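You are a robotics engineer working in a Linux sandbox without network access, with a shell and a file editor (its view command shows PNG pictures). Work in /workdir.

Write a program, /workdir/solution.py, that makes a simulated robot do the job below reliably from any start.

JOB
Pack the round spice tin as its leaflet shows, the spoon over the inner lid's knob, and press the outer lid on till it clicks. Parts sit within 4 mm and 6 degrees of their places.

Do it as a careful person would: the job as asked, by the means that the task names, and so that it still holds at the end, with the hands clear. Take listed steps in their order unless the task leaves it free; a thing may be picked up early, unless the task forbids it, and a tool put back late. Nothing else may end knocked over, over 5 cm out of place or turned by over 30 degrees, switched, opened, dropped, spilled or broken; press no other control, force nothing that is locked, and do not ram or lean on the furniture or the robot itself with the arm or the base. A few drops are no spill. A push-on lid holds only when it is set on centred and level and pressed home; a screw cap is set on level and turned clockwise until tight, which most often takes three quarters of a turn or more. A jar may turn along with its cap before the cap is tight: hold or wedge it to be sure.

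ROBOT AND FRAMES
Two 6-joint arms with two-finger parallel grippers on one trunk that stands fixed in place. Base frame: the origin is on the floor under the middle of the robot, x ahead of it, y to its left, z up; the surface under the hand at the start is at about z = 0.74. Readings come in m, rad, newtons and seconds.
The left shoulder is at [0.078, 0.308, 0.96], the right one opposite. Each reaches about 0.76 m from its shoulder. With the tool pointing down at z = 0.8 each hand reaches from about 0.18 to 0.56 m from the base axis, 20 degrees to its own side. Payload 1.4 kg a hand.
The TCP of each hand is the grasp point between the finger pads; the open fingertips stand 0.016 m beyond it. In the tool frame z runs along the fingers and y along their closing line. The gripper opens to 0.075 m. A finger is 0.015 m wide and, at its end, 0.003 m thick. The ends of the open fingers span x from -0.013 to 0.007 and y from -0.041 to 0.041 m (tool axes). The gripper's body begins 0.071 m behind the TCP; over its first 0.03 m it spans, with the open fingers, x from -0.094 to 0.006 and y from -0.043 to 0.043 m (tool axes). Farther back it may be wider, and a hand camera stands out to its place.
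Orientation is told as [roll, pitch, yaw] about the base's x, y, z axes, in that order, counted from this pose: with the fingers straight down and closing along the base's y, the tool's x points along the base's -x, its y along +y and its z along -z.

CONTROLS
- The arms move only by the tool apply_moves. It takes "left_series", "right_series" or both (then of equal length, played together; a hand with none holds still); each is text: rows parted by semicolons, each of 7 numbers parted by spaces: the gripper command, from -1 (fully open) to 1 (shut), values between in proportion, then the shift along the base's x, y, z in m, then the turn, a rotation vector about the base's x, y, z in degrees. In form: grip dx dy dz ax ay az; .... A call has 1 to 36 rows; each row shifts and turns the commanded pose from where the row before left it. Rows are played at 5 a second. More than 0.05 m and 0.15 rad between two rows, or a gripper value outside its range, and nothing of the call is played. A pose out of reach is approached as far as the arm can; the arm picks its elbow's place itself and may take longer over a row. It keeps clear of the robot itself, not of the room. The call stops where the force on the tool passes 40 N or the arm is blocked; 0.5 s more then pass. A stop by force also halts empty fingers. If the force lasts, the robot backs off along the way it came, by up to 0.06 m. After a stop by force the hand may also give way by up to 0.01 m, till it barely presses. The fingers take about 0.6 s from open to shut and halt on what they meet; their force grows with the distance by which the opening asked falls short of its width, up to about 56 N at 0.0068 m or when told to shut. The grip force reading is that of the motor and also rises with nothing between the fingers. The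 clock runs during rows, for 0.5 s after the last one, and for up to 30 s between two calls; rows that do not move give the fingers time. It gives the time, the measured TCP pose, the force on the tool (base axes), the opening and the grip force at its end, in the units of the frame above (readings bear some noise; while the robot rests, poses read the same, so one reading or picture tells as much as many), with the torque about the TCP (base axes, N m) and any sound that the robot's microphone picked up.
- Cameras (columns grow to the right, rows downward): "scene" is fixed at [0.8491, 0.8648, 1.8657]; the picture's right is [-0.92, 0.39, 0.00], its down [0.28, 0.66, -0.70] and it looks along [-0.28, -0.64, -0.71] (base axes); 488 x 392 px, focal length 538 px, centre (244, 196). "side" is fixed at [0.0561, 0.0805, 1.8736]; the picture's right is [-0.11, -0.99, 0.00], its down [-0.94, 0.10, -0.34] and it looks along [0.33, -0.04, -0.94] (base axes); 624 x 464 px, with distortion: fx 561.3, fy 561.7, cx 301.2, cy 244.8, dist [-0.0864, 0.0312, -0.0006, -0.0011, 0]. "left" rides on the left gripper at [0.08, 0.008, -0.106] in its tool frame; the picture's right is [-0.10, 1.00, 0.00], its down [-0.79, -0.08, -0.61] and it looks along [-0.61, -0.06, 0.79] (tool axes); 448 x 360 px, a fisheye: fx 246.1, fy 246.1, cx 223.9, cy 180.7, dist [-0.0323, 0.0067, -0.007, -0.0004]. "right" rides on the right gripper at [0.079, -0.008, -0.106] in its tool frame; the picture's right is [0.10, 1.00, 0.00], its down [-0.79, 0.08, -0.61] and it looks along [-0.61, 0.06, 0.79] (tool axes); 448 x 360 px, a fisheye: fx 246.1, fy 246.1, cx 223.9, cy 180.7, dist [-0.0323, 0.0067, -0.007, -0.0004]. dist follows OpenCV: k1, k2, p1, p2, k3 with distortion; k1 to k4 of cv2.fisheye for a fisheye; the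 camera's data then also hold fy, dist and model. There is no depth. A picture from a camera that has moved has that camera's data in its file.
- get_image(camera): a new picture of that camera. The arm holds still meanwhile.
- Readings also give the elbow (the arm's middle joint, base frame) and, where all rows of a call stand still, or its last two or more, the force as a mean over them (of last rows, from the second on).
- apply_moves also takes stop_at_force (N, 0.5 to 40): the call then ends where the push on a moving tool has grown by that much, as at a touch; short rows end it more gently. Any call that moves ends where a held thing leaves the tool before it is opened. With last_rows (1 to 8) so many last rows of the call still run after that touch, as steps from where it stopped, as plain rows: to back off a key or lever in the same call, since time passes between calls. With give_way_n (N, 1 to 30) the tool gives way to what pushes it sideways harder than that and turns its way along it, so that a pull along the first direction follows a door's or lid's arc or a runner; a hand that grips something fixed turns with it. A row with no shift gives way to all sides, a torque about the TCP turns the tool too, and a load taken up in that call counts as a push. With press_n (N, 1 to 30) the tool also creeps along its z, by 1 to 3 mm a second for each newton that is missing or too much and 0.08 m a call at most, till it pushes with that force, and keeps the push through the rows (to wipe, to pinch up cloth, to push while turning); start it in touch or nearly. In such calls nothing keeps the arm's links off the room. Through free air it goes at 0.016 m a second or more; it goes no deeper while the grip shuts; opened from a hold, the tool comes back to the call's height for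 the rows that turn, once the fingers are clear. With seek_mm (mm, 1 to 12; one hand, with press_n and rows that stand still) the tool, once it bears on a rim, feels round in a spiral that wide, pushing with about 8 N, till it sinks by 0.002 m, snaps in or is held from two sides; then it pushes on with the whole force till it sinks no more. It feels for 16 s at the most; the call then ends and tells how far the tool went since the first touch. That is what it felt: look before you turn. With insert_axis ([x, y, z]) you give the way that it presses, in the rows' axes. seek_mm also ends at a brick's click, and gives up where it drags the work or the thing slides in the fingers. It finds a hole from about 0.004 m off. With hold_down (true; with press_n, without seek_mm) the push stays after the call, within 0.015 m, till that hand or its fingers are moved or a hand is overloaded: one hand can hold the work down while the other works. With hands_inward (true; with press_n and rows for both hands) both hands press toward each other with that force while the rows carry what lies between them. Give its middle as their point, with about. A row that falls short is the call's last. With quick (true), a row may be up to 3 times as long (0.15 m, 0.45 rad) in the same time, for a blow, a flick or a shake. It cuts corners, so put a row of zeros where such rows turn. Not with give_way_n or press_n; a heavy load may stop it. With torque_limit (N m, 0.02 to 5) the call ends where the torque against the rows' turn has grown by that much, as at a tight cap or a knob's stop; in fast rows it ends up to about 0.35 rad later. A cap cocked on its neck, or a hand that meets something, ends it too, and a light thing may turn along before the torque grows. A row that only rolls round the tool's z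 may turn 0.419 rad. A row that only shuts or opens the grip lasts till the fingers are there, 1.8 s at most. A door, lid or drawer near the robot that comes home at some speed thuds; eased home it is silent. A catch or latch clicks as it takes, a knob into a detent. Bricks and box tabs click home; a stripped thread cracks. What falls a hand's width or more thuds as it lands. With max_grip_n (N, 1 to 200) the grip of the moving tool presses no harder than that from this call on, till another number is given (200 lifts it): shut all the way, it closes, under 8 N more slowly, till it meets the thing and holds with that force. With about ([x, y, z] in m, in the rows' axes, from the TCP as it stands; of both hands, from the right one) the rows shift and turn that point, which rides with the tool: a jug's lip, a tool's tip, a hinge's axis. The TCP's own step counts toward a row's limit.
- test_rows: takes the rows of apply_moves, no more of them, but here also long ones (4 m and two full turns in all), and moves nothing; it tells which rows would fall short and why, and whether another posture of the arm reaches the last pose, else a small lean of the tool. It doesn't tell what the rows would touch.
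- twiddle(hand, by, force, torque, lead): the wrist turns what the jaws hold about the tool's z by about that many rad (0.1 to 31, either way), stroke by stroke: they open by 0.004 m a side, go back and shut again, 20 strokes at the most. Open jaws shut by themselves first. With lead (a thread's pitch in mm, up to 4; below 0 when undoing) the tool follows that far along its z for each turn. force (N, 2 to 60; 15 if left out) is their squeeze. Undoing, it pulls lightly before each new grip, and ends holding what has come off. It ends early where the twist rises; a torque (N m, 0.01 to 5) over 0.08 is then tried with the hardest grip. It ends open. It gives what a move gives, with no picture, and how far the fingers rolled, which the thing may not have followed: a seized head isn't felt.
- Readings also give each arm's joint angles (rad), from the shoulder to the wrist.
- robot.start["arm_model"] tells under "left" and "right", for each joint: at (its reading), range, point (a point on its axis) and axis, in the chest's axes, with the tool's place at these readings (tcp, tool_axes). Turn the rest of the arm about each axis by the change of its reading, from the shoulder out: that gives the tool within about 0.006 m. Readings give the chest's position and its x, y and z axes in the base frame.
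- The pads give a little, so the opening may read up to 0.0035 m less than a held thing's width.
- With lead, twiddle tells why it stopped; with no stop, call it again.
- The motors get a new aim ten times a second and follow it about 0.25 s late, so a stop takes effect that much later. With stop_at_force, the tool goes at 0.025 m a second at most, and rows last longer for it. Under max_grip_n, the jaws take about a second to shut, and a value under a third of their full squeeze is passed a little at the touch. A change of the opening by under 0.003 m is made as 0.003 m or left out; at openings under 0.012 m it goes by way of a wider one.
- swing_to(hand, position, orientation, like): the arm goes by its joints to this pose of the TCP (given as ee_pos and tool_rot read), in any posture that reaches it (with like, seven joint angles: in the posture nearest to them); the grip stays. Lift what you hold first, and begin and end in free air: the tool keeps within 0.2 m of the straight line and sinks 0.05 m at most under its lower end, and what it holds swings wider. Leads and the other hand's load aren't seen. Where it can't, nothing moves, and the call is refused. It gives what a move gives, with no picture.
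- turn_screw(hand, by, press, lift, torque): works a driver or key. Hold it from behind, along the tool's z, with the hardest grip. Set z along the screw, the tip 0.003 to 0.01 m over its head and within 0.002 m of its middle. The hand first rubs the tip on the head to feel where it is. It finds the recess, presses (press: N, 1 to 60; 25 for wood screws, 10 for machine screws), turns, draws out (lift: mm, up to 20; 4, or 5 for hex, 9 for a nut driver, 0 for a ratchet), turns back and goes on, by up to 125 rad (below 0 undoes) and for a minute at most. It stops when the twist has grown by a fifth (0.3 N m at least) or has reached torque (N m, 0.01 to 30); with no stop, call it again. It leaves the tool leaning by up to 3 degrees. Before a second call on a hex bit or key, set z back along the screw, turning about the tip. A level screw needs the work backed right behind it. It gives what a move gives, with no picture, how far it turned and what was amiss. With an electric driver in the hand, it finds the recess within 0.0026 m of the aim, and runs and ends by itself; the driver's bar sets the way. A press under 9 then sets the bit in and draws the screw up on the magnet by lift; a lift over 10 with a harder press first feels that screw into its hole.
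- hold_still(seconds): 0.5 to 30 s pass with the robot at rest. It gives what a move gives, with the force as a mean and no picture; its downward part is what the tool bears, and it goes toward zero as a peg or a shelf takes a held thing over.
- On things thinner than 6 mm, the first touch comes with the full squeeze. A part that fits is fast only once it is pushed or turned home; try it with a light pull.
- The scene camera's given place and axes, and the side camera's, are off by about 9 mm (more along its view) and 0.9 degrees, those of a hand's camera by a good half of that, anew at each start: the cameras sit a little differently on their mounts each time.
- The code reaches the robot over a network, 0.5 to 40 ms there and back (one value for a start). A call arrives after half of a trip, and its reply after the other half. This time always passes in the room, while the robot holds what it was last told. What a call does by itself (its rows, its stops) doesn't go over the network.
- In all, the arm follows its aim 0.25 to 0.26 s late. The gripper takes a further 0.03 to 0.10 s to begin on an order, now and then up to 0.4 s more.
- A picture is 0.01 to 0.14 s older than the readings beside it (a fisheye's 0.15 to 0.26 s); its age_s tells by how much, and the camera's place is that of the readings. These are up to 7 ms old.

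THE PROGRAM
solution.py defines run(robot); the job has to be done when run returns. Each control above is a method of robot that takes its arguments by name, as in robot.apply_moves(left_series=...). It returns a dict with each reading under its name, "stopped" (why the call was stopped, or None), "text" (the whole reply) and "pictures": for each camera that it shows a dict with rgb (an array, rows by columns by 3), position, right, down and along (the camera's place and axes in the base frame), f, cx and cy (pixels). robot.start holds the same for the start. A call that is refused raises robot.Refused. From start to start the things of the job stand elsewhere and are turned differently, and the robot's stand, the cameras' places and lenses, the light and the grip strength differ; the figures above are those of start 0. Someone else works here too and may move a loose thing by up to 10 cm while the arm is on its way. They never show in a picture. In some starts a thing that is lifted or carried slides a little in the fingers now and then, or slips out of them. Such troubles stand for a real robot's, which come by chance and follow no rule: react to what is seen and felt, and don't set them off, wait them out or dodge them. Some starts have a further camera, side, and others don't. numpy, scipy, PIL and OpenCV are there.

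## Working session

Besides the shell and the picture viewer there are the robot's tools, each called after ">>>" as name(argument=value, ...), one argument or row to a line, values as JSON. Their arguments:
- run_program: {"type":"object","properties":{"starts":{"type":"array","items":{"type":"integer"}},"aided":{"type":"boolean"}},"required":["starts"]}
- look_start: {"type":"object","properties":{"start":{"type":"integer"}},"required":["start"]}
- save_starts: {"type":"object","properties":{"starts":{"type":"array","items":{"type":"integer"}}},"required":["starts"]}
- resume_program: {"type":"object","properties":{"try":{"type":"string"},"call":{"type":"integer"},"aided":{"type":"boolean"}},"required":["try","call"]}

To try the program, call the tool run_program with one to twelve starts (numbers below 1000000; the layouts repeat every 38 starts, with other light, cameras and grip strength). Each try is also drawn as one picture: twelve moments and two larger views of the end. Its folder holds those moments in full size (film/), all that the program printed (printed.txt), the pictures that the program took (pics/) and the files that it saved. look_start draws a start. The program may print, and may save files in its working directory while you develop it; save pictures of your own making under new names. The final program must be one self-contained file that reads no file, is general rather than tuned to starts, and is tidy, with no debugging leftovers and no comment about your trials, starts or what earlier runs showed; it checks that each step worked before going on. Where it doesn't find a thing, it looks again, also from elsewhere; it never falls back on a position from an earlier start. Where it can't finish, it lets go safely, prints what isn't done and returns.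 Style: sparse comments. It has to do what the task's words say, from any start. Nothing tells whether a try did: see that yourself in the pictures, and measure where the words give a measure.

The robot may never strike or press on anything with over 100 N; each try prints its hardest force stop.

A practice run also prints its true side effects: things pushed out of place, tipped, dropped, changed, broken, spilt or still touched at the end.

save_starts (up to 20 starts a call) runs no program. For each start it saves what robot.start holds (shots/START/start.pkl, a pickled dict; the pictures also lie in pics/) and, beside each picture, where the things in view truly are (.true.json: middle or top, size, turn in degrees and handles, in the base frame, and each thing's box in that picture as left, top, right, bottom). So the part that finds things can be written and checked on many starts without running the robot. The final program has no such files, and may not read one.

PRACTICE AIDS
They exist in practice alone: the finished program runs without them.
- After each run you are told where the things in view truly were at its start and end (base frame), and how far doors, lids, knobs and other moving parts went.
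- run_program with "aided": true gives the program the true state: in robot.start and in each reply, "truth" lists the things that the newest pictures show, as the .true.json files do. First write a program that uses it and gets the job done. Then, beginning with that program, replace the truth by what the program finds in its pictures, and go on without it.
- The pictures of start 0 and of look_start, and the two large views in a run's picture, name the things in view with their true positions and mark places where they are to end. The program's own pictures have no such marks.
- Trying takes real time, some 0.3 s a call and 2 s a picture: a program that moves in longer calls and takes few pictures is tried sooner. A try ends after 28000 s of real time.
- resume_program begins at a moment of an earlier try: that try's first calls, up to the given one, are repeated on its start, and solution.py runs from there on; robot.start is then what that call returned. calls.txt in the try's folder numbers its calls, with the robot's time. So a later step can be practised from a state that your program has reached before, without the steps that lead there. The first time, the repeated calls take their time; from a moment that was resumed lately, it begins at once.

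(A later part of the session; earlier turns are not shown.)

```bash
cd /workdir; cat src/00_head.py src/10_geometry.py src/20_picture.py src/30_belief.py
```

```text
"""Pack the round spice tin: seven cups, the inner lid, the spoon and the outer lid."""
import collections
import copy
import itertools

import cv2
import numpy as np
from scipy.optimize import linear_sum_assignment
from scipy.spatial.transform import Rotation

TABLE = 0.74
UP = np.array([0.0, 0.0, 1.0])
DOWN_POSE = np.diag([-1.0, 1.0, -1.0])
SIDE = {"right": 1.0, "left": -1.0}
OPEN = 0.075
FINGERTIP = np.array([0.002, 0.0, 0.016])


# ---------------------------------------------------------------- geometry

def rx(a):
    c, s = np.cos(a), np.sin(a)
    return np.array([[1, 0, 0], [0, c, -s], [0, s, c]])


def ry(a):
    c, s = np.cos(a), np.sin(a)
    return np.array([[c, 0, s], [0, 1, 0], [-s, 0, c]])


def rz(a):
    c, s = np.cos(a), np.sin(a)
    return np.array([[c, -s, 0], [s, c, 0], [0, 0, 1]])


def turn(vector):
    return cv2.Rodrigues(np.asarray(vector, float))[0]


def turn_vector(R):
    return Rotation.from_matrix(R).as_rotvec()


def norm(v):
    return float(np.linalg.norm(v))


def unit(v):
    return v / (np.linalg.norm(v, axis=-1, keepdims=True) + 1e-12)


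def wrap(a):
    return (a + np.pi) % (2 * np.pi) - np.pi


def along(angle):
    return np.array([np.cos(angle), np.sin(angle)])


def bearing(v):
    return float(np.arctan2(v[1], v[0]))


def at(xy, z):
    return np.array([xy[0], xy[1], z])


def circle(radius, z, n):
    a = (np.arange(n) + 0.5) * 2 * np.pi / n
    return np.stack([radius * np.cos(a), radius * np.sin(a), np.full(n, z)], 1)


def tilt(R):
    return float(np.arccos(np.clip(R[2, 2], -1, 1)))


def tool_axes(heading, pitch=0.0):
    """Fingers down, then leant by pitch so that they point toward the heading."""
    return rz(heading) @ ry(-pitch) @ DOWN_POSE


class Pose:
    def __init__(self, p, R=np.eye(3)):
        self.p, self.R = np.array(p, float), np.array(R, float)

    def __matmul__(self, other):
        return Pose(self.out(other.p), self.R @ other.R)

    def inv(self):
        return Pose(-self.R.T @ self.p, self.R.T)

    def out(self, points):
        return points @ self.R.T + self.p

    def into(self, points):
        return (points - self.p) @ self.R

    def moved(self, shift, rotation=(0, 0, 0)):
        return Pose(self.p + shift, turn(rotation) @ self.R)


# ---------------------------------------------------------------- arm model

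JOINT_LOW = np.array([-2.583, -1.5359, 0.0349, -1.5359, 0.0349, -2.0595])
JOINT_HIGH = np.array([3.019, 2.0595, 3.0543, 1.5359, 3.1067, 2.0595])
UPPER_ARM, FOREARM, WRIST = 0.264, np.array([-0.06, 0.0, 0.245]), 0.074
HAND = np.array([0.044, 0.0, 0.1662])


def shoulder(hand):
    return np.array([0.06, -0.3 * SIDE[hand], 0.96])


def chain(hand, q):
    """The tool's pose, and a point on each joint's axis with that axis."""
    s = SIDE[hand]
    p, R = shoulder(hand), rz(s * q[0])
    points, axes = [p], [s * UP]
    for angle, link in zip(q[1:4], ([0.02, 0, 0], [0, 0, UPPER_ARM], FOREARM)):
        p = p + R @ link
        R = R @ ry(angle)
        points.append(p)
        axes.append(R[:, 1])
    p = p + WRIST * R[:, 2]
    R = R @ rx(s * (q[4] - np.pi / 2))
    points += [p, p]
    axes += [s * R[:, 0], s * R[:, 2]]
    R = R @ rz(s * q[5])
    return Pose(p + R @ HAND, R), np.array(points), np.array(axes)


def forward(hand, q):
    return chain(hand, q)[0]


def inverse(hand, pose):
    """The joints for a pose; the elbow is straight if that is out of reach."""
    s = SIDE[hand]
    w = pose.p - pose.R @ HAND - shoulder(hand)
    swing = bearing(w)
    M = rz(-swing) @ pose.R
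    slope, lean = np.arctan2(M[0, 2], M[2, 2]) % (2 * np.pi), -np.arcsin(M[1, 2])
    roll = bearing((rx(-lean) @ ry(-slope) @ M)[:, 0])
    u, v = norm(w[:2]) - 0.02 - WRIST * np.sin(slope), w[2] - WRIST * np.cos(slope)
    length = norm(FOREARM)
    c = np.clip((u * u + v * v - UPPER_ARM ** 2 - length ** 2) / (2 * UPPER_ARM * length), -1, 1)
    bend = np.arccos(c)
    q2 = np.arctan2(u, v) - np.arctan2(length * np.sin(bend), UPPER_ARM + length * c)
    q3 = bend + np.arctan2(-FOREARM[0], FOREARM[2])
    return np.array([s * swing, q2, q3, slope - q2 - q3, np.pi / 2 + s * lean, s * roll])


# ---------------------------------------------------------------- pictures

# One finger in the tool frame, y counted from its inner face: outer edge, end, inner edge.
FINGER_OUTLINE = np.array([
    [4.9, 15.7, -24], [5.4, 11.7, -16], [5.8, 8.0, -8], [6.3, 6.2, 0], [7.3, 2.6, 16], [7.3, 0, 16],
    [-3.5, 0, 16], [-11.2, 0, 8], [-17.7, 0, 0], [-23.0, 0, -8]]) / 1000
FINGER_TIP_HULL = np.vstack([FINGER_OUTLINE, [[5, 0, -24], [-34, 0, -24]] / np.array(1000)])
FINGER_ROOT_HULL = np.array([
    [5, 16, -24], [5, 0, -24], [-34, 0, -24], [5, 27, -52], [5, 0, -66], [5, 27, -64],
    [-90, 0, -60], [-90, 20, -66]]) / 1000
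FINGER_BLUR = np.array([-0.0005, 0.0, -0.002])
BODY_HULL = np.array([[x, y, z] for x in (-94, 8) for y in (-50, 0, 50) for z in (-67, -100)]) / 1000


def camera_mount(hand):
    s = SIDE[hand]
    look = unit(np.array([-0.6094, 0.06 * s, 0.7906]))
    right = np.array([0.0979 * s, 0.9952, 0.0])
    right = unit(right - look * (look @ right))
    return Pose([0.0795, -0.0079 * s, -0.107], np.stack([right, np.cross(look, right), look], 1))


# Brightness, warmth and greenness from log colours, so that shade changes only the first.
FEATURES = np.array([[1 / 3, 1, -1], [1 / 3, 0, 2], [1 / 3, -1, -1]], np.float32)
BRIGHTER, DARKER, WARMER = (1, 0, 0), (-1, 0, 0), (0, 1, 0)
BLUER = (1, -0.5, -1 / 6)


def sample(image, uv):
    uv = uv.astype(np.float32)
    flat = uv if uv.ndim == 3 else uv.reshape(1, -1, 2)
    out = cv2.remap(image, flat, None, cv2.INTER_LINEAR, borderMode=cv2.BORDER_REPLICATE)
    return out.reshape(uv.shape[:-1] + image.shape[2:])


class Picture:
    def __init__(self, data):
        self.rgb = np.asarray(data["rgb"], np.float32)
        self.smooth = cv2.GaussianBlur(self.rgb, (0, 0), 0.7)
        self.level = cv2.GaussianBlur(self.rgb, (0, 0), 3.0) + 14
        self.pose = Pose(data["position"], np.stack([data["right"], data["down"], data["along"]], 1))
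        self.f = np.array([data["f"], data.get("fy", data["f"])])
        self.centre = np.array([data["cx"], data["cy"]])
        self.model, self.dist = data.get("model"), data.get("dist")
        self.fields, self.free = {}, np.zeros(self.rgb.shape[:2], np.uint8)
        self.free[2:-2, 2:-2] = 1
        if self.model == "fisheye":
            v, u = np.indices(self.free.shape)
            self.free[np.hypot(u - self.centre[0], v - self.centre[1]) > 0.97 * self.f[0]] = 0

    def pixels(self, C):
        """Picture coordinates of points given in the camera's frame."""
        if self.model == "fisheye":
            r = np.hypot(C[..., 0], C[..., 1]) + 1e-12
            t = np.minimum(np.arctan2(r, C[..., 2]), 1.4)
            s, k = t * t, self.dist
            plane = C[..., :2] * (t * (1 + s * (k[0] + s * (k[1] + s * (k[2] + s * k[3])))) / r)[..., None]
        else:
            plane = C[..., :2] / np.maximum(C[..., 2:], 1e-3)
            if self.dist is not None:
                k1, k2, p1, p2, k3 = self.dist
                x, y = plane[..., 0], plane[..., 1]
                s = np.minimum(x * x + y * y, 1.0)
                k = 1 + s * (k1 + s * (k2 + s * k3))
                plane = np.stack([x * k + 2 * p1 * x * y + p2 * (s + 2 * x * x),
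                                  y * k + 2 * p2 * x * y + p1 * (s + 2 * y * y)], -1)
        return plane * self.f + self.centre

    def project(self, points):
        return self.pixels(self.pose.into(points))

    def cells(self, uv):
        """Row and column of the nearest pixels."""
        return tuple(np.clip(uv[..., 1 - k] + 0.5, 0, self.free.shape[k] - 1).astype(int) for k in (0, 1))

    def shows(self, uv):
        return self.free[self.cells(uv)] > 0

    def edge_field(self, contrast, blur):
        """For each pixel and each of 16 directions: is there an edge of that contrast near?"""
        if (contrast, blur) not in self.fields:
            self.fields = dict(list(self.fields.items())[-4:])
            slope = np.stack([cv2.Sobel(self.smooth, cv2.CV_32F, *d) / 8 / self.level @ FEATURES
                              for d in ((1, 0), (0, 1))], -1)
            ways = circle(1.0, 0.0, 16) @ rz(np.pi / 16)
            if contrast is not None:
                slope = np.array(contrast, np.float32, ndmin=2) @ slope
            across, power = slope @ ways[:, :2].T.astype(np.float32), (slope ** 2).sum((2, 3))[..., None]
            share = ((across if contrast is None else np.maximum(across, 0)) ** 2).sum(2) / (power + 1e-9)
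            field = (share ** 4 - (0.2 if contrast is None else 0.1)) * power / (power + 0.05 ** 2)
            self.fields[contrast, blur] = cv2.GaussianBlur(field * self.free[..., None], (0, 0), blur)
        return self.fields[contrast, blur]

    def cover(self, C):
        """Blank out what the convex body with the corners C (camera frame) hides."""
        if C[:, 2].min() < 0.005:
            return
        C = np.concatenate([C * k + C[:, None] * (1 - k) for k in (0.25, 0.5)]).reshape(-1, 3) if len(C) < 20 else C
        hull = cv2.convexHull(np.round(self.pixels(C)).astype(np.int32))
        cv2.fillConvexPoly(self.free, hull, 0)
        cv2.polylines(self.free, [hull], True, 0, 5)

    def cover_gripper(self, mount, width):
        self.cover(mount.into(BODY_HULL))
        for side, hull in itertools.product((-1, 1), (FINGER_TIP_HULL, FINGER_ROOT_HULL)):
            self.cover(mount.into((hull + [0, width / 2, 0]) * [1, side, 1]))


class Outline:
    """Points of an edge in a body's frame, with its direction there and the way out across it.

    contrast weighs the change of the colour features outward (of several the strongest counts, None takes
    any change), and blur shifts the edge, in pixels. facing bounds how squarely a point may face the eye,
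    going by the way out or by the normals of the faces that meet there. An outline that does not tell
    helps a fit, but is no evidence that the thing is there. A thin one is a line rather than a step.
    """

    def __init__(self, points, tangents, outward, contrast=None, facing=(-1, 1), blur=0.0,
                 tells=True, normals=None, thin=False):
        self.points, self.tangents, self.outward, self.thin = points, tangents, outward, thin
        self.normals = np.array([np.broadcast_to(normal, points.shape) for normal in normals or [outward]])
        self.contrast, self.facing, self.blur, self.tells = contrast, facing, blur, tells

    def only(self, keep):
        part = copy.copy(self)
        part.points, part.tangents, part.outward = self.points[keep], self.tangents[keep], self.outward[keep]
        part.normals = self.normals[:, keep]
        return part

    def faces(self, eye):
        way = unit(eye[..., None, :] - self.points)
        facing = np.max([(way * normal).sum(-1) for normal in self.normals], 0)
        return (facing >= self.facing[0]) & (facing <= self.facing[1])


def round_outline(radius, z, n, x=0.0, **kind):
    """A circle's outline; a radius below zero makes it that of a hole."""
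    outward = circle(1.0, 0.0, n)
    return Outline(circle(radius, z, n) + [x, 0, 0], np.cross(UP, outward), outward, **kind)


def straight_outline(segments, spacing, **kind):
    """The outline of segments (from, to, outward)."""
    pieces = []
    for a, b, outward in np.array(segments, float):
        n = max(2, int(norm(b - a) / spacing))
        pieces += [(a + (b - a) * (k + 0.5) / n, unit(b - a), outward) for k in range(n)]
    return Outline(*np.array(pieces).transpose(1, 0, 2), **kind)


def edge_normals(picture, outline, C, R):
    """Pixels and outward normals of an outline whose points are at C and axes are R in the camera frame."""
    uv = picture.pixels(C)
    turned = np.swapaxes(R, -1, -2)
    normal = unit(picture.pixels(C + 1e-4 * outline.tangents @ turned) - uv)[..., ::-1] * [1, -1]
    side = (np.cross(outline.tangents, outline.outward) @ turned * C).sum(-1)
    return uv, normal * -np.sign(side)[..., None]


def edge_profiles(picture, outline, pose, reach):
    """Edge strength along the outline's normals in the picture; pose is the body's in the camera frame."""
    C = pose.out(outline.points)
    uv, normal = edge_normals(picture, outline, C, pose.R)
    tangent = normal[:, ::-1] * [1, -1]
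    steps = np.arange(-np.ceil(2 * reach) / 2, reach + 0.1, 0.5)
    line = uv[:, None] + (steps[:, None] + outline.blur) * normal[:, None]
    taps = ((-1.4, -0.5), (0, 1), (1.4, -0.5)) if outline.thin else ((-0.6, -1 / 2.4), (0.6, 1 / 2.4))
    change = sum(weight * sample(picture.smooth, line + (k * tangent + across * normal)[:, None])
                 for k in (-1, 1) for across, weight in taps)
    change = (change / sample(picture.level, line)) @ FEATURES
    if outline.contrast is None:
        power = np.linalg.norm(change, axis=-1)
    else:
        power = np.maximum((change @ np.array(outline.contrast, np.float32, ndmin=2).T).max(-1), 0)
    seen = picture.shows(uv) & (C[:, 2] > 0.01)
    return uv, normal, steps, power * picture.shows(line) * seen[:, None], seen


def edge_votes(picture, outlines, p, R, blur, turning=False):
    """For many poses (p, R, camera frame) at once: the mean support of the outlines, 0 to 1.

    With turning, only the points count that face the eye in each pose.
    """
    if len(p) > 2000:
        R = np.broadcast_to(R, (len(p), 3, 3))
        return np.concatenate([edge_votes(picture, outlines, p[k:k + 2000], R[k:k + 2000], blur, turning)
                               for k in range(0, len(p), 2000)])
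    total, seen, count = 0.0, 0, 0
    for outline in outlines:
        C = outline.points @ np.swapaxes(R, -1, -2) + p[:, None]
        faces = outline.faces(-(p[:, None] @ R)[:, 0]) if turning else np.ones(C.shape[:2], bool)
        uv, normal = edge_normals(picture, outline, C, R)
        field, (v, u) = picture.edge_field(outline.contrast, blur), picture.cells(uv)
        way = np.round(np.arctan2(normal[..., 1], normal[..., 0]) / (2 * np.pi) * 16).astype(int) % 16
        shown = faces & (picture.free[v, u] > 0) & (C[..., 2] > 0.01)
        total, seen, count = total + (field[v, u, way] * shown).sum(1), seen + shown.sum(1), count + faces.sum(1)
    return total / np.maximum(seen, 0.7 * count)


def patch_votes(picture, patch, likeness, p, R):
    """For many poses at once: the likeness, 0 to 1, summed over the share of a patch that is in sight."""
    cells = picture.cells(picture.pixels(patch.points @ np.swapaxes(R, -1, -2) + p[:, None]))
    shown = patch.faces(-(p[:, None] @ R)[:, 0]) & (picture.free[cells] > 0)
    return (likeness[cells] * shown).mean(1)


def twist_between(a, b):
    return np.r_[b.p - a.p, cv2.Rodrigues(b.R @ a.R.T)[0][:, 0]]


class Fit:
    """Fit of outlines to the edges in one picture, under a Gaussian prior of the unknowns x.

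    poses(x) gives the pose in the camera's frame for each outline. Each outline may also be
    off by a fraction of a pixel as a whole, in size and place.
< truncated lines 368-394 >
...aches = z + step, np.maximum(0.7 * reaches, 2)
        self.x, self.strain = mean + root @ z[:n], float(z @ z)
        self.covariance = root @ np.linalg.inv(H)[:n, :n] @ root.T
        self.seen = np.array([row[3].sum() for row in rows])
        self.found = np.array([((np.abs(o - j @ step) < 0.9) & (w > 0.25)).sum() for j, o, w, _ in rows])
        self.match = self.found / np.maximum(self.seen, 1)

    @staticmethod
    def measure(picture, outline, pose, reach):
        uv, normal, steps, power, seen = edge_profiles(picture, outline, pose, reach + 1)
        peak = np.zeros_like(power)
        peak[:, 1:-1] = power[:, 1:-1] * (power[:, 1:-1] > power[:, :-2]) * (power[:, 1:-1] >= power[:, 2:])
        k = np.clip((np.sqrt(peak) * np.exp(-(steps / reach) ** 2)).argmax(1), 1, len(steps) - 2)
        i = np.arange(len(k))
        before, top, after = power[i, k - 1], power[i, k], power[i, k + 1]
        offset = steps[k] + 0.25 * np.clip((after - before) / (2 * top - before - after + 1e-9), -1, 1)
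        weight = peak[i, k] ** 2 / (peak[i, k] ** 2 + 0.05 ** 2) * (before * after > 0)
        C = pose.out(outline.points)
        slope = np.stack([((picture.pixels(C + step) - uv) * normal).sum(1) for step in np.eye(3) * 1e-5], 1) * 1e5
        return np.c_[slope, np.cross(C - pose.p, slope)], normal, offset, weight, seen


def finger_outline(side, width):
    corners = (FINGER_OUTLINE + [0, width / 2, 0]) * [1, side, 1]
    segments = [(a, b, [0, side * np.sign(b[2] - a[2]), a[2] == b[2]])
                for a, b in zip(corners, corners[1:]) if norm((b - a)[1:]) > 0]
    return straight_outline(segments, 0.002, contrast=BRIGHTER)


def calibrate_mount(hand, picture, width):
    """The camera's true pose in the tool frame, from the outline of the open fingers."""
    nominal = camera_mount(hand)
    fingers = [finger_outline(side, width) for side in (-1, 1)]

    def poses(x):
        return [nominal.moved(x[:3], x[3:]).inv()] * 2

    def votes(shift):
        pose = nominal.moved(shift).inv()
        return sum(np.minimum(edge_profiles(picture, f, pose, 2)[3].max(1), 0.2).sum() for f in fingers)

    grid = np.arange(-0.014, 0.0141, 0.002)
    shifts = [nominal.R @ [u, v, w] for u in grid for v in grid for w in (-0.007, 0, 0.007)]
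    fit = Fit(picture, fingers, poses, np.zeros(6), np.diag([0.005] * 3 + [0.003] * 3) ** 2,
              np.r_[max(shifts, key=votes), 0, 0, 0], 5)
    return nominal.moved(fit.x[:3] + FINGER_BLUR, fit.x[3:]), float(fit.match.mean())

# ---------------------------------------------------------------- what is known

class Belief:
    """One Gaussian over the arms' errors and the things' places, in named slots."""

    def __init__(self):
        self.mean, self.covariance, self.slots = np.zeros(0), np.zeros((0, 0)), {}

    def __getitem__(self, key):
        return self.mean[self.slots[key]]

    def spread(self, key):
        return np.sqrt(np.diag(self.covariance)[self.slots[key]])

    def reset(self, key, spread):
        if key not in self.slots:
            more = len(spread)
            self.slots[key] = len(self.mean) + np.arange(more)
            self.mean, self.covariance = np.pad(self.mean, (0, more)), np.pad(self.covariance, (0, more))
        self.fade(key, spread, 0.0)

    def fade(self, key, spread, keep=1.0):
        i = self.slots[key]
        keep = np.broadcast_to(keep, i.shape)
        self.mean[i] *= keep
        self.covariance[i] *= keep[:, None]
        self.covariance[:, i] *= keep
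        self.covariance[i, i] += np.square(spread)

    def index(self, keys):
        return np.concatenate([self.slots[key] for key in keys])

    def values(self, i, x):
        mean = self.mean.copy()
        mean[i] = x
        return {key: mean[slot] for key, slot in self.slots.items()}

    def condition(self, i, mean, covariance):
        before = self.covariance[np.ix_(i, i)]
        gain = np.linalg.solve(before, self.covariance[i]).T
        self.mean += gain @ (mean - self.mean[i])
        self.covariance += gain @ (covariance - before) @ gain.T
        self.covariance = (self.covariance + self.covariance.T) / 2


def slack(across=0.0, height=0.0, tilt=0.0, yaw=0.0):
    return np.maximum([across, across, height, tilt, tilt, yaw], 1e-5)


class Grip:
    """Where the fingertips take a thing: at (x, z) in its frame and so deep beyond that.

    turns are the hand's headings relative to the thing (any, if None), and pitches bounds its pitch.
    """

    def __init__(self, x, z, width, opening, force, turns=None, pitches=(-1.0, 1.0), depth=0.0, cost=0.0):
        self.point, self.width, self.opening, self.force = np.array([x, 0, z]), width, opening, force
        self.turns, self.pitches, self.depth, self.cost = turns, pitches, depth, cost

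    def hold(self, turned, pitch):
        """The tool's pose in the thing's frame."""
        R = tool_axes(turned, pitch)
        return Pose(self.point - R @ (FINGERTIP - self.depth * UP), R)


class Shape:
    """Edges to fit (on the table, in the hand, in the tin and fallen), of which so many have to match.

    The solids are upright cylinders (x, radius, bottom, top). A patch is a surface with its colour and weight.
    """

    def __init__(self, outlines, solids, grips=(), telling=1, held=None, fallen=None, patches=()):
        self.outlines, self.held, self.packed = outlines, held or outlines, outlines
        self.fallen = fallen or [Outline(o.points, o.tangents, o.outward, None, o.facing, o.blur) for o in outlines]
        self.solids, self.grips, self.telling, self.patches = solids, grips, telling, patches
        self.radius = max([x + radius for x, radius, _, _ in solids], default=0.0)
        self.height = max([top for _, _, _, top in solids], default=0.0)
        self.hull = np.reshape([circle(radius, z, 12) + [x, 0, 0] for x, radius, *ends in solids for z in ends], (-1, 3))


class Thing:
    """A part: it stands on the table, or rides on its carrier (the tin or a hand)."""

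    def __init__(self, belief, name, shape):
        self.belief, self.name, self.shape = belief, name, shape
        self.carrier = self.rest = None
        self.doubted, self.fallen, self.sightings, self.colours = False, False, 0, []

    @property
    def known(self):
        return self.rest is not None

    @property
    def astray(self):
        """It rides in a tin that is no longer where it was."""
        return isinstance(self.carrier, Thing) and self.carrier.doubted

    @property
    def trusted(self):
        return self.known and not (self.astray if self.carrier else self.doubted)

    @property
    def turn_known(self):
        return self.belief.spread(self.name)[5] < 0.06

    @property
    def outlines(self):
        if self.fallen:
            return self.shape.fallen
        if self.carrier is None:
            return self.shape.outlines
        return self.shape.held if isinstance(self.carrier, Arm) else self.shape.packed

    @property
    def keys(self):
        return [self.name] + (self.carrier.keys if self.carrier else [])

    def local_at(self, values):
        return self.rest @ Pose(values[self.name][:3], turn(values[self.name][3:]))

    def pose_at(self, values):
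        return self.carrier.pose_at(values) @ self.local_at(values) if self.carrier else self.local_at(values)

    @property
    def local(self):
        return self.local_at(self.belief)

    @property
    def pose(self):
        return self.pose_at(self.belief)

    @property
    def xy(self):
        return self.pose.p[:2]

    @property
    def frame(self):
        """The pose, without the turn about its own axis if the thing is round and stands."""
        return self.pose if self.shape is SPOON or self.fallen else Pose(self.pose.p)

    @property
    def hull(self):
        return self.pose.out(self.shape.hull)

    def put(self, pose, spread, carrier=None, fallen=False):
        self.carrier, self.rest, self.fallen = carrier, carrier.pose.inv() @ pose if carrier else pose, fallen
        self.belief.reset(self.name, spread)

    def loosen(self, spread):
        self.belief.fade(self.name, spread)

    def hides(self, points, eye):
        """Which of the points (base frame) this thing hides from the eye."""
        pose = self.pose
        P, E = pose.into(points), pose.into(eye)
        ray, hidden = E - P, np.zeros(len(P), bool)
        rise = np.maximum(ray[:, 2], 1e-6)
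        for x, radius, bottom, top in self.shape.solids:
            start = P[:, :2] - [x, 0]
            first, last = np.clip((bottom - P[:, 2]) / rise, 0, 1), np.clip((top - P[:, 2]) / rise, 0, 1)
            nearest = np.clip(-(start * ray[:, :2]).sum(1) / ((ray[:, :2] ** 2).sum(1) + 1e-12), first, last)
            through = np.linalg.norm(start + nearest[:, None] * ray[:, :2], axis=1) < radius + 0.0015
            if self.shape is TIN:
                leaves = np.linalg.norm(start + last[:, None] * ray[:, :2], axis=1) > radius - 0.003
                through = np.where(np.linalg.norm(start, axis=1) < radius, leaves, through)
            hidden |= through & (P[:, 2] < top - 0.002)
        return hidden


NEAR, FAR = (0.0, 1), (-1, 0.15)
FLOOR, TIN_INSIDE = 0.004, 0.088
TIN = Shape([round_outline(0.0902, 0.056, 140, contrast=(WARMER, (0.25, 0, 0)))], [(0, 0.090, 0, 0.056)])
# In the leaflet's order: the colour features against the table, and the contrast from the spice to steel.
SPICES = {"salt": ((0.2, -0.51, -0.14), None),
          "fenugreek": ((-0.6, -0.08, 0.67), (0.4, -0.3, -0.7)),
          "chilli": ((-0.8, 0.69, -0.92), (0.3, -0.6, 0.4)),
          "turmeric": ((-0.5, 1.16, 1.0), (0.1, -0.5, -0.35)),
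          "pepper": ((-1.15, -0.43, -0.16), (1, 0, 0)),
          "coriander": ((-0.2, -0.08, 0.05), (0.8, -1, -0.4)),
          "cumin": ((-0.8, 0.13, -0.05), (0.8, -0.6, -0.1))}
CUP_RADIUS, CUP_HEIGHT = 0.028, 0.042
CUP_MOUTH = np.vstack([circle(radius, CUP_HEIGHT, 12) for radius in (0.006, 0.013, 0.019)])
CUP_GRIP = Grip(0, 0.035, 0.055, OPEN, 30)
SIDE_GRIPS = [Grip(0, z, 0.054, OPEN, 30, pitches=(-3, 4), depth=0.008, cost=cost) for z, cost in ((0.024, 0), (0.034, 2))]


def cup_from_all_sides():
    """The edges of the band, of the rim and of the foot, and the flanks."""
    radial = circle(1.0, 0.0, 32)

    def ring(radius, z, way, normals, least):
        return Outline(circle(radius, z, 32), np.cross(UP, radial), np.tile(way, (32, 1)), facing=(least, 1), normals=normals)

    flanks = np.vstack([circle(0.0267, z, 32) for z in (0.008, 0.018, 0.027, 0.036)])
    return [ring(0.0267, 0.0306, UP, [radial], 0.2), ring(0.0267, 0.014, -UP, [radial], 0.2),
            ring(0.0275, CUP_HEIGHT, UP, [radial, UP], 0.0), ring(0.0252, 0.001, -UP, [radial, -UP], 0.0),
            Outline(flanks, np.tile(UP, (128, 1)), np.tile(radial, (4, 1)), facing=(-0.1, 0.1))]


def flat_patch(radius, z):
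    return round_outline(radius, z, 12, facing=(0.6, 1), normals=[UP])


def cup_shape(colour, to_steel):
    """The rim from inside and outside, and the edges of the coloured band."""
    def rim(radius, contrast, **kind):
        return round_outline(radius, CUP_HEIGHT, 48, contrast=contrast, **kind)

    if to_steel is None:
        edges = [rim(0.0278, WARMER), rim(0.0278, DARKER)]
        held = edges + [rim(0.0274, None, thin=True)]
        to_steel = (-0.5, 1, 0)
    else:
        edges = held = [rim(0.0265, to_steel, blur=-0.85), rim(0.0278, WARMER, facing=(-1, 0))]
    if to_steel[0] > 0.5:
        # Under the hand the far rim mirrors the black gripper and looks as dark as the spice.
        held = [rim(0.0265, to_steel, blur=-0.85, facing=(-0.4, 1)), rim(0.0278, to_steel, facing=(-1, -0.6))]
    band = [round_outline(0.0267, z, 40, contrast=tuple(sign * c for c in to_steel), facing=(0.3, 1), tells=False)
            for z, sign in ((0.0306, -1), (0.014, 1))]
    patches = [(round_outline(0.0267, 0.0223, 24, facing=(0.3, 1)), np.add(colour, [0.2, 0, 0]), 0.5),
               (flat_patch(0.015, CUP_HEIGHT), np.add(colour, [-0.3, 0, 0]), 0.1)]
    shape = Shape(edges + band, [(0, CUP_RADIUS, 0, CUP_HEIGHT)], [CUP_GRIP], 1, held + band, cup_from_all_sides(), patches)
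    shape.packed = (held if len(held) > len(edges) else edges) + band
    return shape


CUPS = {name: cup_shape(*looks) for name, looks in SPICES.items()}
BLACK = (-1.2, -0.5, -0.15)
INNER_LID = Shape([round_outline(0.0862, 0.0033, 120, contrast=WARMER, blur=-0.3),
                   round_outline(0.0076, 0.003, 20, contrast=BRIGHTER, facing=NEAR, blur=-0.5),
                   round_outline(0.0078, 0.0205, 20, contrast=BRIGHTER, facing=FAR, blur=-0.2)],
                  [(0, 0.086, 0, 0.003), (0, 0.0075, 0, 0.022)], [Grip(0, 0.008, 0.015, 0.042, 45)], 3,
                  patches=[(flat_patch(0.004, 0.02), BLACK, 0.15)])
INNER_LID.packed = [round_outline(0.0862, 0.002, 120, contrast=DARKER)] + INNER_LID.outlines[1:]
OUTER_LID = Shape([round_outline(0.0898, 0.0249, 100, contrast=WARMER, facing=(-0.45, 1), blur=-0.25),
                   round_outline(0.0872, 0.0286, 100, facing=(-1, -0.45), blur=-0.1),
                   round_outline(0.0935, 0.0122, 100, contrast=WARMER, facing=(-0.1, 1)),
                   round_outline(0.0150, 0.0487, 32, contrast=BRIGHTER, facing=FAR)],
                  [(0, 0.094, 0, 0.012), (0, 0.090, 0, 0.030), (0, 0.015, 0, 0.050)], [Grip(0, 0.036, 0.030, 0.058, 56)], 3,
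                  patches=[(flat_patch(0.011, 0.049), BLACK, 0.15)])
BOWL = 0.055
ENDWISE = np.radians([0, 25, -25, 50, -50, 180, 155, -155, 130, -130])
CROSSWISE = np.radians([62, -62, 118, -118])
SPOON = Shape([round_outline(0.0127, 0.008, 32, facing=FAR), round_outline(0.0127, 0.0, 32, facing=NEAR, blur=-0.5),
               round_outline(-0.009, 0.008, 24, facing=FAR, blur=0.6), round_outline(-0.009, 0.001, 24, facing=NEAR),
               round_outline(0.0141, 0.014, 32, BOWL, facing=(-1, 0.4)),
               straight_outline([[(0.015, y, 0.006), (0.039, y, 0.006), (0, np.sign(y), 0)]
                                 for y in (-0.0047, 0.0047)], 0.002, blur=0.45)],
              [(0, 0.0125, 0, 0.008), (0.027, 0.014, 0, 0.002), (BOWL, 0.015, 0, 0.014)],
              [Grip(0.024, 0.002, 0.009, 0.030, 45, [0.0], (-0.01, 0.8)),
               Grip(0.027, 0.002, 0.009, 0.030, 45, [np.pi], (-0.2, 0.55)),
               Grip(BOWL, 0.006, 0.028, 0.050, 30, ENDWISE, cost=1.5), Grip(0, 0.002, 0.025, 0.047, 30, ENDWISE, cost=1.0),
               Grip(BOWL, 0.006, 0.028, 0.056, 30, CROSSWISE, cost=6), Grip(0, 0.002, 0.025, 0.056, 30, CROSSWISE, cost=5)], 5)
# The leaflet's frame has its origin in the middle of the lower edge and x pointing into the stand.
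LEAFLET_HALF, LEAFLET_DEPTH, LEAFLET_HEIGHT = 0.21, 0.193, 0.265
LEAFLET = Shape([straight_outline([[(0, -LEAFLET_HALF, 0.003), (0, LEAFLET_HALF, 0.003), (-1, 0, 0)]] + [
    [(0, y, 0.003), (LEAFLET_DEPTH / 2, y, LEAFLET_HEIGHT / 2), (0, np.sign(y), 0)]
    for y in (-LEAFLET_HALF, LEAFLET_HALF)], 0.012, contrast=WARMER)], [])
```

```bash
cd /workdir; sed -n 210,245p src/20_picture.py; cat src/40_arm.py src/50_view.py
```

```text
class Fit:
    """Fit of outlines to the edges in one picture, under a Gaussian prior of the unknowns x.

    poses(x) gives the pose in the camera's frame for each outline. Each outline may also be
    off by a fraction of a pixel as a whole, in size and place.
    """

    def __init__(self, picture, outlines, poses, mean, covariance, start=None, widest=12.0):
        n, root = len(mean), np.linalg.cholesky(covariance)
        z = np.zeros(n + 3 * len(outlines))
        if start is not None:
            z[:n] = np.linalg.solve(root, start - mean)
        x = mean + root @ z[:n]
        here = poses(x)
        slopes = np.array([[twist_between(a, b) for a, b in zip(here, poses(x + step))] for step in root.T * 0.1]) * 10
        doubt = [np.sqrt(np.mean((self.measure(picture, outline, pose, 1)[0] @ slopes[:, i].T) ** 2) * n)
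                 for i, (outline, pose) in enumerate(zip(outlines, here))]
        reaches = np.clip(2 * np.array(doubt) + 1.5, 2, widest)
        for _ in range(int(np.log(reaches.max() / 2) / 0.35) + 3):
            rows = []
            for i, (outline, pose) in enumerate(zip(outlines, poses(mean + root @ z[:n]))):
                J, normal, offset, weight, seen = self.measure(picture, outline, pose, reaches[i])
                own = np.zeros((len(J), len(z) - n))
                own[:, 3 * i:3 * i + 3] = np.c_[np.full(len(J), 0.25), 0.15 * normal]
                rows.append((np.c_[J @ slopes[:, i].T, own], offset - own @ z[n:], weight, seen))
            J, offset, weight = (np.concatenate([row[k] for row in rows]) for k in range(3))
            scale, step = np.repeat(reaches, [len(row[0]) for row in rows]), np.zeros(len(z))
            for share in (1, 0.5, 0.3, 0.3):
                w = weight / (1 + ((offset - J @ step) / (share * scale)) ** 2) ** 2
                H = J.T @ (w[:, None] * J) + np.eye(len(z))
                step = np.linalg.solve(H, J.T @ (w * offset) - z)
            z, reaches = z + step, np.maximum(0.7 * reaches, 2)
        self.x, self.strain = mean + root @ z[:n], float(z @ z)
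        self.covariance = root @ np.linalg.inv(H)[:n, :n] @ root.T

# ---------------------------------------------------------------- arms

class Trouble(Exception):
    """A step did not work; the text says which."""


# Sections of a finger in the tool frame: z, front and back in x, thickness.
FINGER_SECTIONS = np.array([[16, -3.5, 7.3, 2.6], [8, -11.2, 6.8, 4.4], [0, -17.7, 6.3, 6.2], [-8, -23, 5.8, 8],
                            [-24, -34, 5, 15.7], [-52, -78, 5, 27], [-62, -92, 5, 27]]) / 1000
HAND_BODY = np.array([*itertools.product(np.linspace(-94, 6, 5), np.linspace(-48, 48, 4), [-69]),
                      *itertools.product((-100, 20), (-50, 50), (-110, -190)),
                      *itertools.product((50, 66, 96), (-22, 0, 22), (-95, -125)),
                      *circle(45, -240, 8) - [44, 0, 0]]) / 1000
MID_POSTURE = np.array([0.4, 0.6, 1.3, 1.0, 1.57, 0.0])
# How an arm differs from its readings, in mm and mrad. The rows are the joints' offsets, their change
# with posture, gear play, passing drift, and the errors of the flange and of the stand.
ARM_BIAS = np.array([[1.1, 7.0, -2.6, 0, 0, 0], [-1.6, 3.4, -3.3, -11.3, -11.5, -1.8], [2.7, 1.9, 1.3, 1.2, 1.9, 1.9],
                     [0, 0, 0, 0, 0, 0], [-0.8, 0, -0.9, -1.3, -1.6, -1.3], [-2.2, 0, -2.8, 4.1, -13.6, 0.4]]) / 1000
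ARM_SPREAD = np.array([[2.5, 4, 4, 35, 35, 35], [2.5, 4, 3, 3, 4, 2], [1.7, 0.7, 0.7, 0.7, 1, 2.5],
                       [2, 1.6, 1, 2.3, 1.6, 2.9], [0.6, 0.6, 0.8, 3, 3, 5], [1.5, 2, 1.5, 3, 3.5, 1]]) / 1000
PLAY, DRIFT = ARM_BIAS[2], ARM_SPREAD[3]
# The joints' stiffness (N m / rad), how far friction lets them trail their aim, and the least turn worth making.
STIFFNESS = np.array([80.0, 80, 80, 10, 10, 10])
FRICTION = np.array([4, 18, 9, 11, 8, 6.5]) / 1000
LEAST_TURN = np.array([0.8, 1.5, 2, 3, 2, 4]) / 1000
FASTEST = np.array([0.12, 0.07, 0.11, 0.11, 0.14, 0.14])


def heading_of(hand, pose):
    """The tool's heading, within half a turn of the way from the shoulder to it."""
    outward = bearing(pose.p - shoulder(hand))
    return outward + wrap(bearing(pose.R[:, 1]) - np.pi / 2 - outward)


def line(hand, a, b, step):
    """Poses from a to b that turn about the vertical, so that a load stays upright."""
    first, last = heading_of(hand, a), heading_of(hand, b)
    lean = rz(-first) @ a.R
    change = turn_vector(rz(-last) @ b.R @ lean.T)
    n = int(max(norm(b.p - a.p) / step, np.hypot(last - first, norm(change)) / 0.13)) + 1
    return [Pose(a.p + (b.p - a.p) * k, rz(first + (last - first) * k) @ turn(change * k) @ lean)
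            for k in np.arange(1, n + 1) / n]


class Arm:
    """Moves one hand in the true frame, through the estimate of how it differs from its readings."""

    def __init__(self, robot, belief, hand):
        self.robot, self.belief, self.hand, self.keys = robot, belief, hand, [hand]
        belief.reset(hand, ARM_SPREAD.ravel())
        self.q, self.lag, self.sag = None, np.zeros(6), np.zeros(6)
        self.grip, self.load, self.held_width = -1.0, None, None
        self.read(robot.start)
        self.halted()
        self.mount, self.other, self.stopped, self.snapped = camera_mount(hand), None, None, False

    def read(self, reply):
        rotation = Rotation.from_euler("xyz", reply[self.hand + "_tool_rot"]).as_matrix()
        self.reading = Pose(reply[self.hand + "_ee_pos"], rotation @ DOWN_POSE)
        self.width, self.force = reply[self.hand + "_grip_width"], np.array(reply[self.hand + "_wrist_force"])
        q = inverse(self.hand, self.reading)
        if q[2] < 0.5:
            q = np.delete(reply[self.hand + "_joint angles"], 2)
        if self.q is not None:
            self.lag = np.clip(self.lag - (q - self.q) / PLAY, -1, 1)
            keep, spread = np.ones(36), np.zeros(36)
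            keep[18:24] = np.exp(-np.abs(q - self.q) / 0.08 - 0.05)
            spread[18:24] = DRIFT * np.sqrt(1 - keep[18:24] ** 2)
            self.belief.fade(self.hand, spread, keep)
        self.q = q

    def halted(self):
        """The next rows count from where the arm stands."""
        self.aim, self.command = self.reading, self.q

    @staticmethod
    def faults(errors):
        """The joints' offsets, gains and play, the flange's pose, and the stand's shift and turn."""
        offset, gain, play, drift, flange, stand = errors.reshape(6, 6) + ARM_BIAS
        # The wrist's errors are largely made up for at the shoulder.
        swing, shift = [0.29 * offset[4], 0, 0, 0, 0, 0], [0.26 * offset[3], 0, 0]
        return offset + drift + swing, gain, play, flange, stand[:3] + shift, stand[3:]

    def true_pose(self, q, lag, errors):
        offset, gain, play, flange, shift, lean = self.faults(errors)
        pose = forward(self.hand, q + offset + gain * (q - MID_POSTURE) + lag * play) @ Pose(flange[:3], turn(flange[3:]))
        return Pose(shoulder(self.hand) + shift, turn(lean)) @ pose.moved(-shoulder(self.hand))

    def pose_at(self, values):
        return self.true_pose(self.q, self.lag, values[self.hand])

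    @property
    def pose(self):
        return self.pose_at(self.belief)

    def rough_joints(self, pose):
        offset, *_, shift, _ = self.faults(self.belief[self.hand])
        return inverse(self.hand, Pose(pose.p - shift, pose.R)) - offset

    def joints_for(self, pose):
        """The joints' readings, gear play aside, at which the tool truly is at this pose."""
        goal = pose
        for _ in range(3):
            miss = twist_between(self.true_pose(self.rough_joints(goal), 0.0, self.belief[self.hand]), pose)
            goal = goal.moved(miss[:3], miss[3:])
        return self.rough_joints(goal)

    def leeway(self, pose):
        """The joints at a pose, and how far each is from its limit and the elbow from straight, as read or truly."""
        q = np.array([self.rough_joints(pose), inverse(self.hand, pose)])
        return q[0], np.c_[np.minimum(q - JOINT_LOW, JOINT_HIGH - q), (q[:, 2] - 0.5) / 2].min(0)

    def strain(self, pose, margin=0.06):
        """How awkward a pose is for the joints; infinite if it is out of reach or puts the hand on the table."""
        q, leeway = self.leeway(pose)
        if leeway.min() < margin or pose.out(HAND_BODY)[:, 2].min() < TABLE + 0.012:
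            return np.inf
        return float((np.maximum(0.25 - leeway, 0) ** 2).sum() / 0.01 + (q[5] / 1.5) ** 2 + ((q[4] - np.pi / 2) / 0.6) ** 2)

    def play(self, commands, rest=3, **options):
        """Send joint angles as rows, and then rest for so many rows."""
        rows = []
        for command in np.clip(commands, JOINT_LOW + 0.005, JOINT_HIGH - 0.005) if len(commands) else ():
            steps = int(np.abs((command - self.command) / FASTEST).max()) + 1
            for q in np.linspace(self.command, command, steps + 1)[1:]:
                aim = forward(self.hand, q)
                step, self.aim, self.command = twist_between(self.aim, aim), aim, q
                n = int(max(norm(step[:3]) / 0.048, norm(step[3:]) / 0.145)) + 1
                rows += ["%.4f %.6f %.6f %.6f %.4f %.4f %.4f" % (self.grip, *step[:3] / n, *np.degrees(step[3:]) / n)] * n
        rows += ["%.4f 0 0 0 0 0 0" % self.grip] * rest
        for i in range(0, len(rows), 36):
            try:
                reply = self.robot.apply_moves(**{self.hand + "_series": "; ".join(rows[i:i + 36])}, **options)
            except self.robot.Refused as refusal:
                self.halted()
                raise Trouble(f"a move was refused ({refusal})") from refusal
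            self.read(reply)
            self.snapped |= "snap" in reply["text"] or "click" in reply["text"]
            self.stopped = reply["stopped"] or ("out of reach" if "out of reach" in reply["text"] else None)
            if reply["stopped"]:
                self.other.read(reply)
                self.other.halted()
            if self.stopped:
                self.halted()
                break
        if self.load:
            self.load.loosen(slack(0.0003, 0.0003, 0.004, 0.002))
            if abs(self.width - self.held_width) > 0.005 and self.grip == 1:
                raise Trouble("it slipped from the fingers")

    def move(self, *poses, step=0.012):
        """Go through these poses, each joint aimed so far ahead as its friction holds it back."""
        start, q, commands, way = self.pose, self.q + self.lag * PLAY, [], np.zeros(6)
        for a, b in zip((start, *poses), poses):
            for goal in map(self.joints_for, line(self.hand, a, b, step)):
                moving = np.abs(goal - q) > LEAST_TURN
                way, q = np.where(moving, np.sign(goal - q), way), np.where(moving, goal, q)
                if not commands:
                    commands.append(self.q + self.sag + 0.7 * way * FRICTION)
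                commands.append(np.where(way, q + way * (FRICTION + PLAY), self.q) + self.sag)
        self.play(commands)
        held_up = poses[-1].p[2] < start.p[2] and self.miss(poses[-1])[2] < -0.004
        if not self.stopped and not (held_up and norm(poses[-1].p - start.p) < 0.06):
            surprise = np.clip(commands[-1] - self.q - self.sag - way * FRICTION, -0.012, 0.012) * (way != 0)
            self.sag = np.clip(self.sag + 0.3 * surprise, -0.03, 0.03)

    def travel(self, *poses):
        self.move(*poses, step=0.03 if self.load else 0.045)
        if norm(self.pose.p - poses[-1].p) > 0.025:
            raise Trouble(f"the {self.hand} arm was stopped on its way ({self.stopped})")

    def miss(self, pose):
        """How far the foot of the load, or else the fingertips, are from their place at this pose of the tool."""
        here = self.pose
        point = here.into(self.load.pose.p) if self.load else FINGERTIP
        return pose.out(point) - here.out(point)

    def settle(self, pose, across, height, tries=4):
        for attempt in range(tries + 1):
            miss = self.miss(pose)
            there = norm(miss[:2]) < across and abs(miss[2]) < height
            if there or attempt == tries:
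                return there
            self.move(pose)

    def push(self, point, force):
        """Push with this force at a point that the hand bears on, where the arm stands."""
        _, points, axes = chain(self.hand, self.q)
        give = np.cross(axes, point - points) @ force / STIFFNESS
        command = self.q + self.sag + give + np.clip(give, -FRICTION, FRICTION)
        self.play(np.linspace(self.command, command, 5)[1:])

    def open(self, width=OPEN):
        self.grip = float(np.clip(1 - 2 * width / OPEN, -1, 1))
        self.play([], rest=4)

    def shut(self, force):
        self.grip = 1.0
        self.play([], rest=8, max_grip_n=force)

# ---------------------------------------------------------------- looking

BEAM_FRONT, BEAM_BOTTOM, BEAM_TOP = 0.169, 0.802, 0.862


def in_sight(picture, camera, points, things):
    """Which points (base frame) a picture from this camera pose can show."""
    C = camera.into(points)
    clear = picture.shows(picture.pixels(C)) & (C[:, 2] > 0.01)
    share = np.clip((BEAM_TOP - points[:, 2]) / np.maximum(camera.p[2] - points[:, 2], 1e-3), 0, 1)
    clear &= points[:, 0] + share * (camera.p[0] - points[:, 0]) > BEAM_FRONT
    for thing in things:
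        if thing.known and clear.any():
            clear &= ~thing.hides(points, camera.p)
    return clear


def peaks(points, votes, least, apart, most):
    """Indices of the best votes, no two of them closer than apart."""
    votes, best = votes.copy(), []
    while len(best) < most and len(votes) and votes.max() > least:
        best.append(int(votes.argmax()))
        votes[np.linalg.norm(points - points[best[-1]], axis=1) < apart] = -1
    return best


class View:
    """One picture of a hand's camera, and the fit of the things' outlines to it."""

    def __init__(self, arm, picture, things):
        self.arm, self.picture, self.things, self.belief = arm, picture, things, arm.belief
        picture.cover_gripper(arm.mount, arm.width)
        self.match, self.share, self.camera = {}, {}, arm.pose @ arm.mount

    def parts(self, things):
        """The pieces of the things' outlines that are in sight."""
        parts, camera = [], self.camera
        for thing in things:
            if thing.known:
                pose, facing, shown = thing.pose, 0, 0
                others = [t for t in self.things if t is not thing and t.trusted]
                for outline in thing.outlines:
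                    faces = outline.faces(pose.into(camera.p))
                    clear = faces & in_sight(self.picture, camera, pose.out(outline.points), others)
                    facing, shown = facing + faces.sum() * outline.tells, shown + clear.sum() * outline.tells
                    if clear.sum() >= 6:
                        parts.append((thing, outline.only(clear)))
                self.share[thing] = shown / max(facing, 1)
        return parts

    def fit(self, parts, start=None, widest=12.0):
        i = self.belief.index(dict.fromkeys(self.arm.keys + [key for thing, _ in parts for key in thing.keys]))
        things = list(dict.fromkeys(thing for thing, _ in parts))

        def poses(x):
            values = self.belief.values(i, x)
            camera = (self.arm.pose_at(values) @ self.arm.mount).inv()
            seen = {thing: camera @ thing.pose_at(values) for thing in things}
            return [seen[thing] for thing, _ in parts]

        fit = Fit(self.picture, [outline for _, outline in parts], poses, self.belief.mean[i],
                  self.belief.covariance[np.ix_(i, i)], None if start is None else start[i], widest)
        fit.index, fit.state = i, self.belief.mean.copy()
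        fit.state[i] = fit.x
        fit.matches, fit.weakest, order = {}, {}, np.argsort(-fit.found / (fit.seen + 4))
        for thing in things:
            best = [k for k in order if parts[k][0] is thing and parts[k][1].tells][:thing.shape.telling]
            fit.matches[thing] = fit.found[best].sum() / max(fit.seen[best].sum(), 12)
            fit.weakest[thing] = min(fit.match[best], default=0.0)
        return fit

    def guesses(self, parts, key):
        """States to start a fit from, where the slot key is too uncertain for the fit to find its way."""
        i = self.belief.slots[key]
        root = np.linalg.cholesky(self.belief.covariance[np.ix_(i, i)])
        draws = np.random.default_rng(0).normal(0, 1.3, (3000, len(i))) @ root.T
        votes = np.zeros(len(draws))

        def seen(thing, change):
            values = self.belief.values(i, self.belief[key] + change)
            return (self.arm.pose_at(values) @ self.arm.mount).inv() @ thing.pose_at(values)

        for thing in dict.fromkeys(thing for thing, _ in parts if key in thing.keys + self.arm.keys):
            here, outlines = seen(thing, 0.0), [outline for t, outline in parts if t is thing]
            twists = draws @ np.array([twist_between(here, seen(thing, step)) for step in np.eye(len(i)) * 1e-4]) * 1e4
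            R = Rotation.from_rotvec(twists[:, 3:]).as_matrix() @ here.R
            votes += edge_votes(self.picture, outlines, here.p + twists[:, :3], R, 2.0)
        states = np.tile(self.belief.mean, (3, 1))
        states[:, i] += draws[np.argsort(-votes)[:3]]
        return states

    def learn(self, things, unsure=None, widest=12.0):
        """Fit what is in sight of these things, and take over what the outlines that match tell."""
        parts = self.parts(things)
        if not parts:
            return
        fits = [self.fit(parts, None, widest)]
        fits += [self.fit(parts, start, 6) for start in (self.guesses(parts, unsure) if unsure else [])]
        fit = max(fits, key=lambda f: f.found.sum() - 0.3 * f.strain)
        self.match.update(fit.matches)
        good = [part for part, match in zip(parts, fit.match) if match > 0.35 and self.confirms(part[0])]
        if good:
            fit = self.fit(good, fit.state, 2)
            self.belief.condition(fit.index, fit.x, fit.covariance)
            self.camera = self.arm.pose @ self.arm.mount

    def confirms(self, thing):
        return self.match.get(thing, 0.0) > 0.45

    def misses(self, thing):
        """The thing should show well and does not."""
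        if thing not in self.match or self.confirms(thing):
            return False
        eye = self.camera.p - thing.pose.out(thing.shape.height * UP)
        return self.share[thing] > 0.4 and norm(eye) < 0.42 and unit(eye)[2] > 0.3

    def refit(self, thing, spread):
        """Look for a thing that has shifted by about this spread."""
        kept = self.belief.mean.copy(), self.belief.covariance.copy(), self.match.get(thing, 0.0), self.camera
        thing.loosen(spread)
        self.learn([thing], thing.name)
        if self.match.get(thing, 0.0) < max(0.6, kept[2] + 0.15):
            self.belief.mean, self.belief.covariance, self.match[thing], self.camera = kept

    def places(self, step, z=TABLE):
        """A grid of the places on the table that the picture shows well enough."""
        camera = self.camera
        x, y = np.meshgrid(np.arange(0.16, 0.86, step), np.arange(-0.60, 0.38, step))
        points = np.stack([x.ravel(), y.ravel(), np.full(x.size, z)], 1)
        ray = camera.p - points
        points = points[(np.linalg.norm(ray, axis=1) < 0.48) & (unit(ray)[:, 2] > 0.58)]
        return points[in_sight(self.picture, camera, points + 0.02 * UP, [])]

    def ground(self, C, z):
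        """Where the ray through a point in the camera's frame meets the height z."""
        camera = self.camera
        ray = camera.R @ C
        return camera.p + ray * (z - camera.p[2]) / ray[2]

    def votes(self, outlines, places, yaws, blur):
        camera = self.camera
        R = camera.R.T @ Rotation.from_rotvec(np.multiply.outer(yaws, UP)).as_matrix()
        return edge_votes(self.picture, outlines, camera.into(places), R, blur)

    def colours(self, points):
        """The colour features of points on a thing, against those of the table around it."""
        def logs(where):
            uv = self.picture.pixels(self.camera.into(where))
            return np.log(sample(self.picture.smooth, uv) + 6) @ FEATURES, self.picture.shows(uv)

        table, shown = logs(at(points.mean(0), TABLE) + np.vstack([circle(r, 0.0, 36) for r in (0.06, 0.09, 0.12)]))
        return logs(points)[0] - np.median(table[shown] if shown.any() else table, axis=0)

    def likeness(self, colour):
        """For each pixel: how like it is to this colour, which is counted against the table's."""
        features, places = np.log(self.picture.smooth + 6) @ FEATURES, self.places(0.02)
        places = places[(places[:, 0] < 0.6) & in_sight(self.picture, self.camera, places, self.things)]
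        table = np.median(sample(features, self.picture.pixels(self.camera.into(places))), 0) if len(places) else 0.0
        return np.exp(-(((features - table - colour) / [0.7, 0.42, 0.35]) ** 2).sum(-1))

    def support(self, shape, p, R, blur):
        """How well the edges and colours show a fallen thing, for many poses at once."""
        p, R = self.camera.into(p), self.camera.R.T @ R
        votes = edge_votes(self.picture, shape.fallen, p, R, blur, turning=True) * (1 + blur) / 2
        return votes + sum(weight * patch_votes(self.picture, patch, self.likeness(colour), p, R)
                           for patch, colour, weight in shape.patches)

    def end_brightness(self, pose):
        """That of the end of a lying cup; if it is hidden, a value between a shaded mouth and a foot."""
        points = pose.out(CUP_MOUTH)
        shown = in_sight(self.picture, self.camera, points, self.things)
        return np.percentile(self.colours(points)[shown, 0], 25) if shown.any() else -0.68

    def spice_colour(self, pose):
        return np.median(self.colours(pose.out(CUP_MOUTH)), 0)

    def shows_spoon(self, pose):
        """Handle and bowl stand out from the table, which shows through the ring."""
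        brass = np.vstack([np.linspace([0.015, 0, 0.007], [0.038, 0, 0.007], 8), circle(0.005, 0.012, 8) + [BOWL, 0, 0]])
        brass, hole = (np.linalg.norm(self.colours(pose.out(points)) * [0.5, 1, 1], axis=1)
                       for points in (brass, circle(0.002, 0.004, 6)))
        return np.percentile(brass, 20) > max(0.2, np.median(hole))
```

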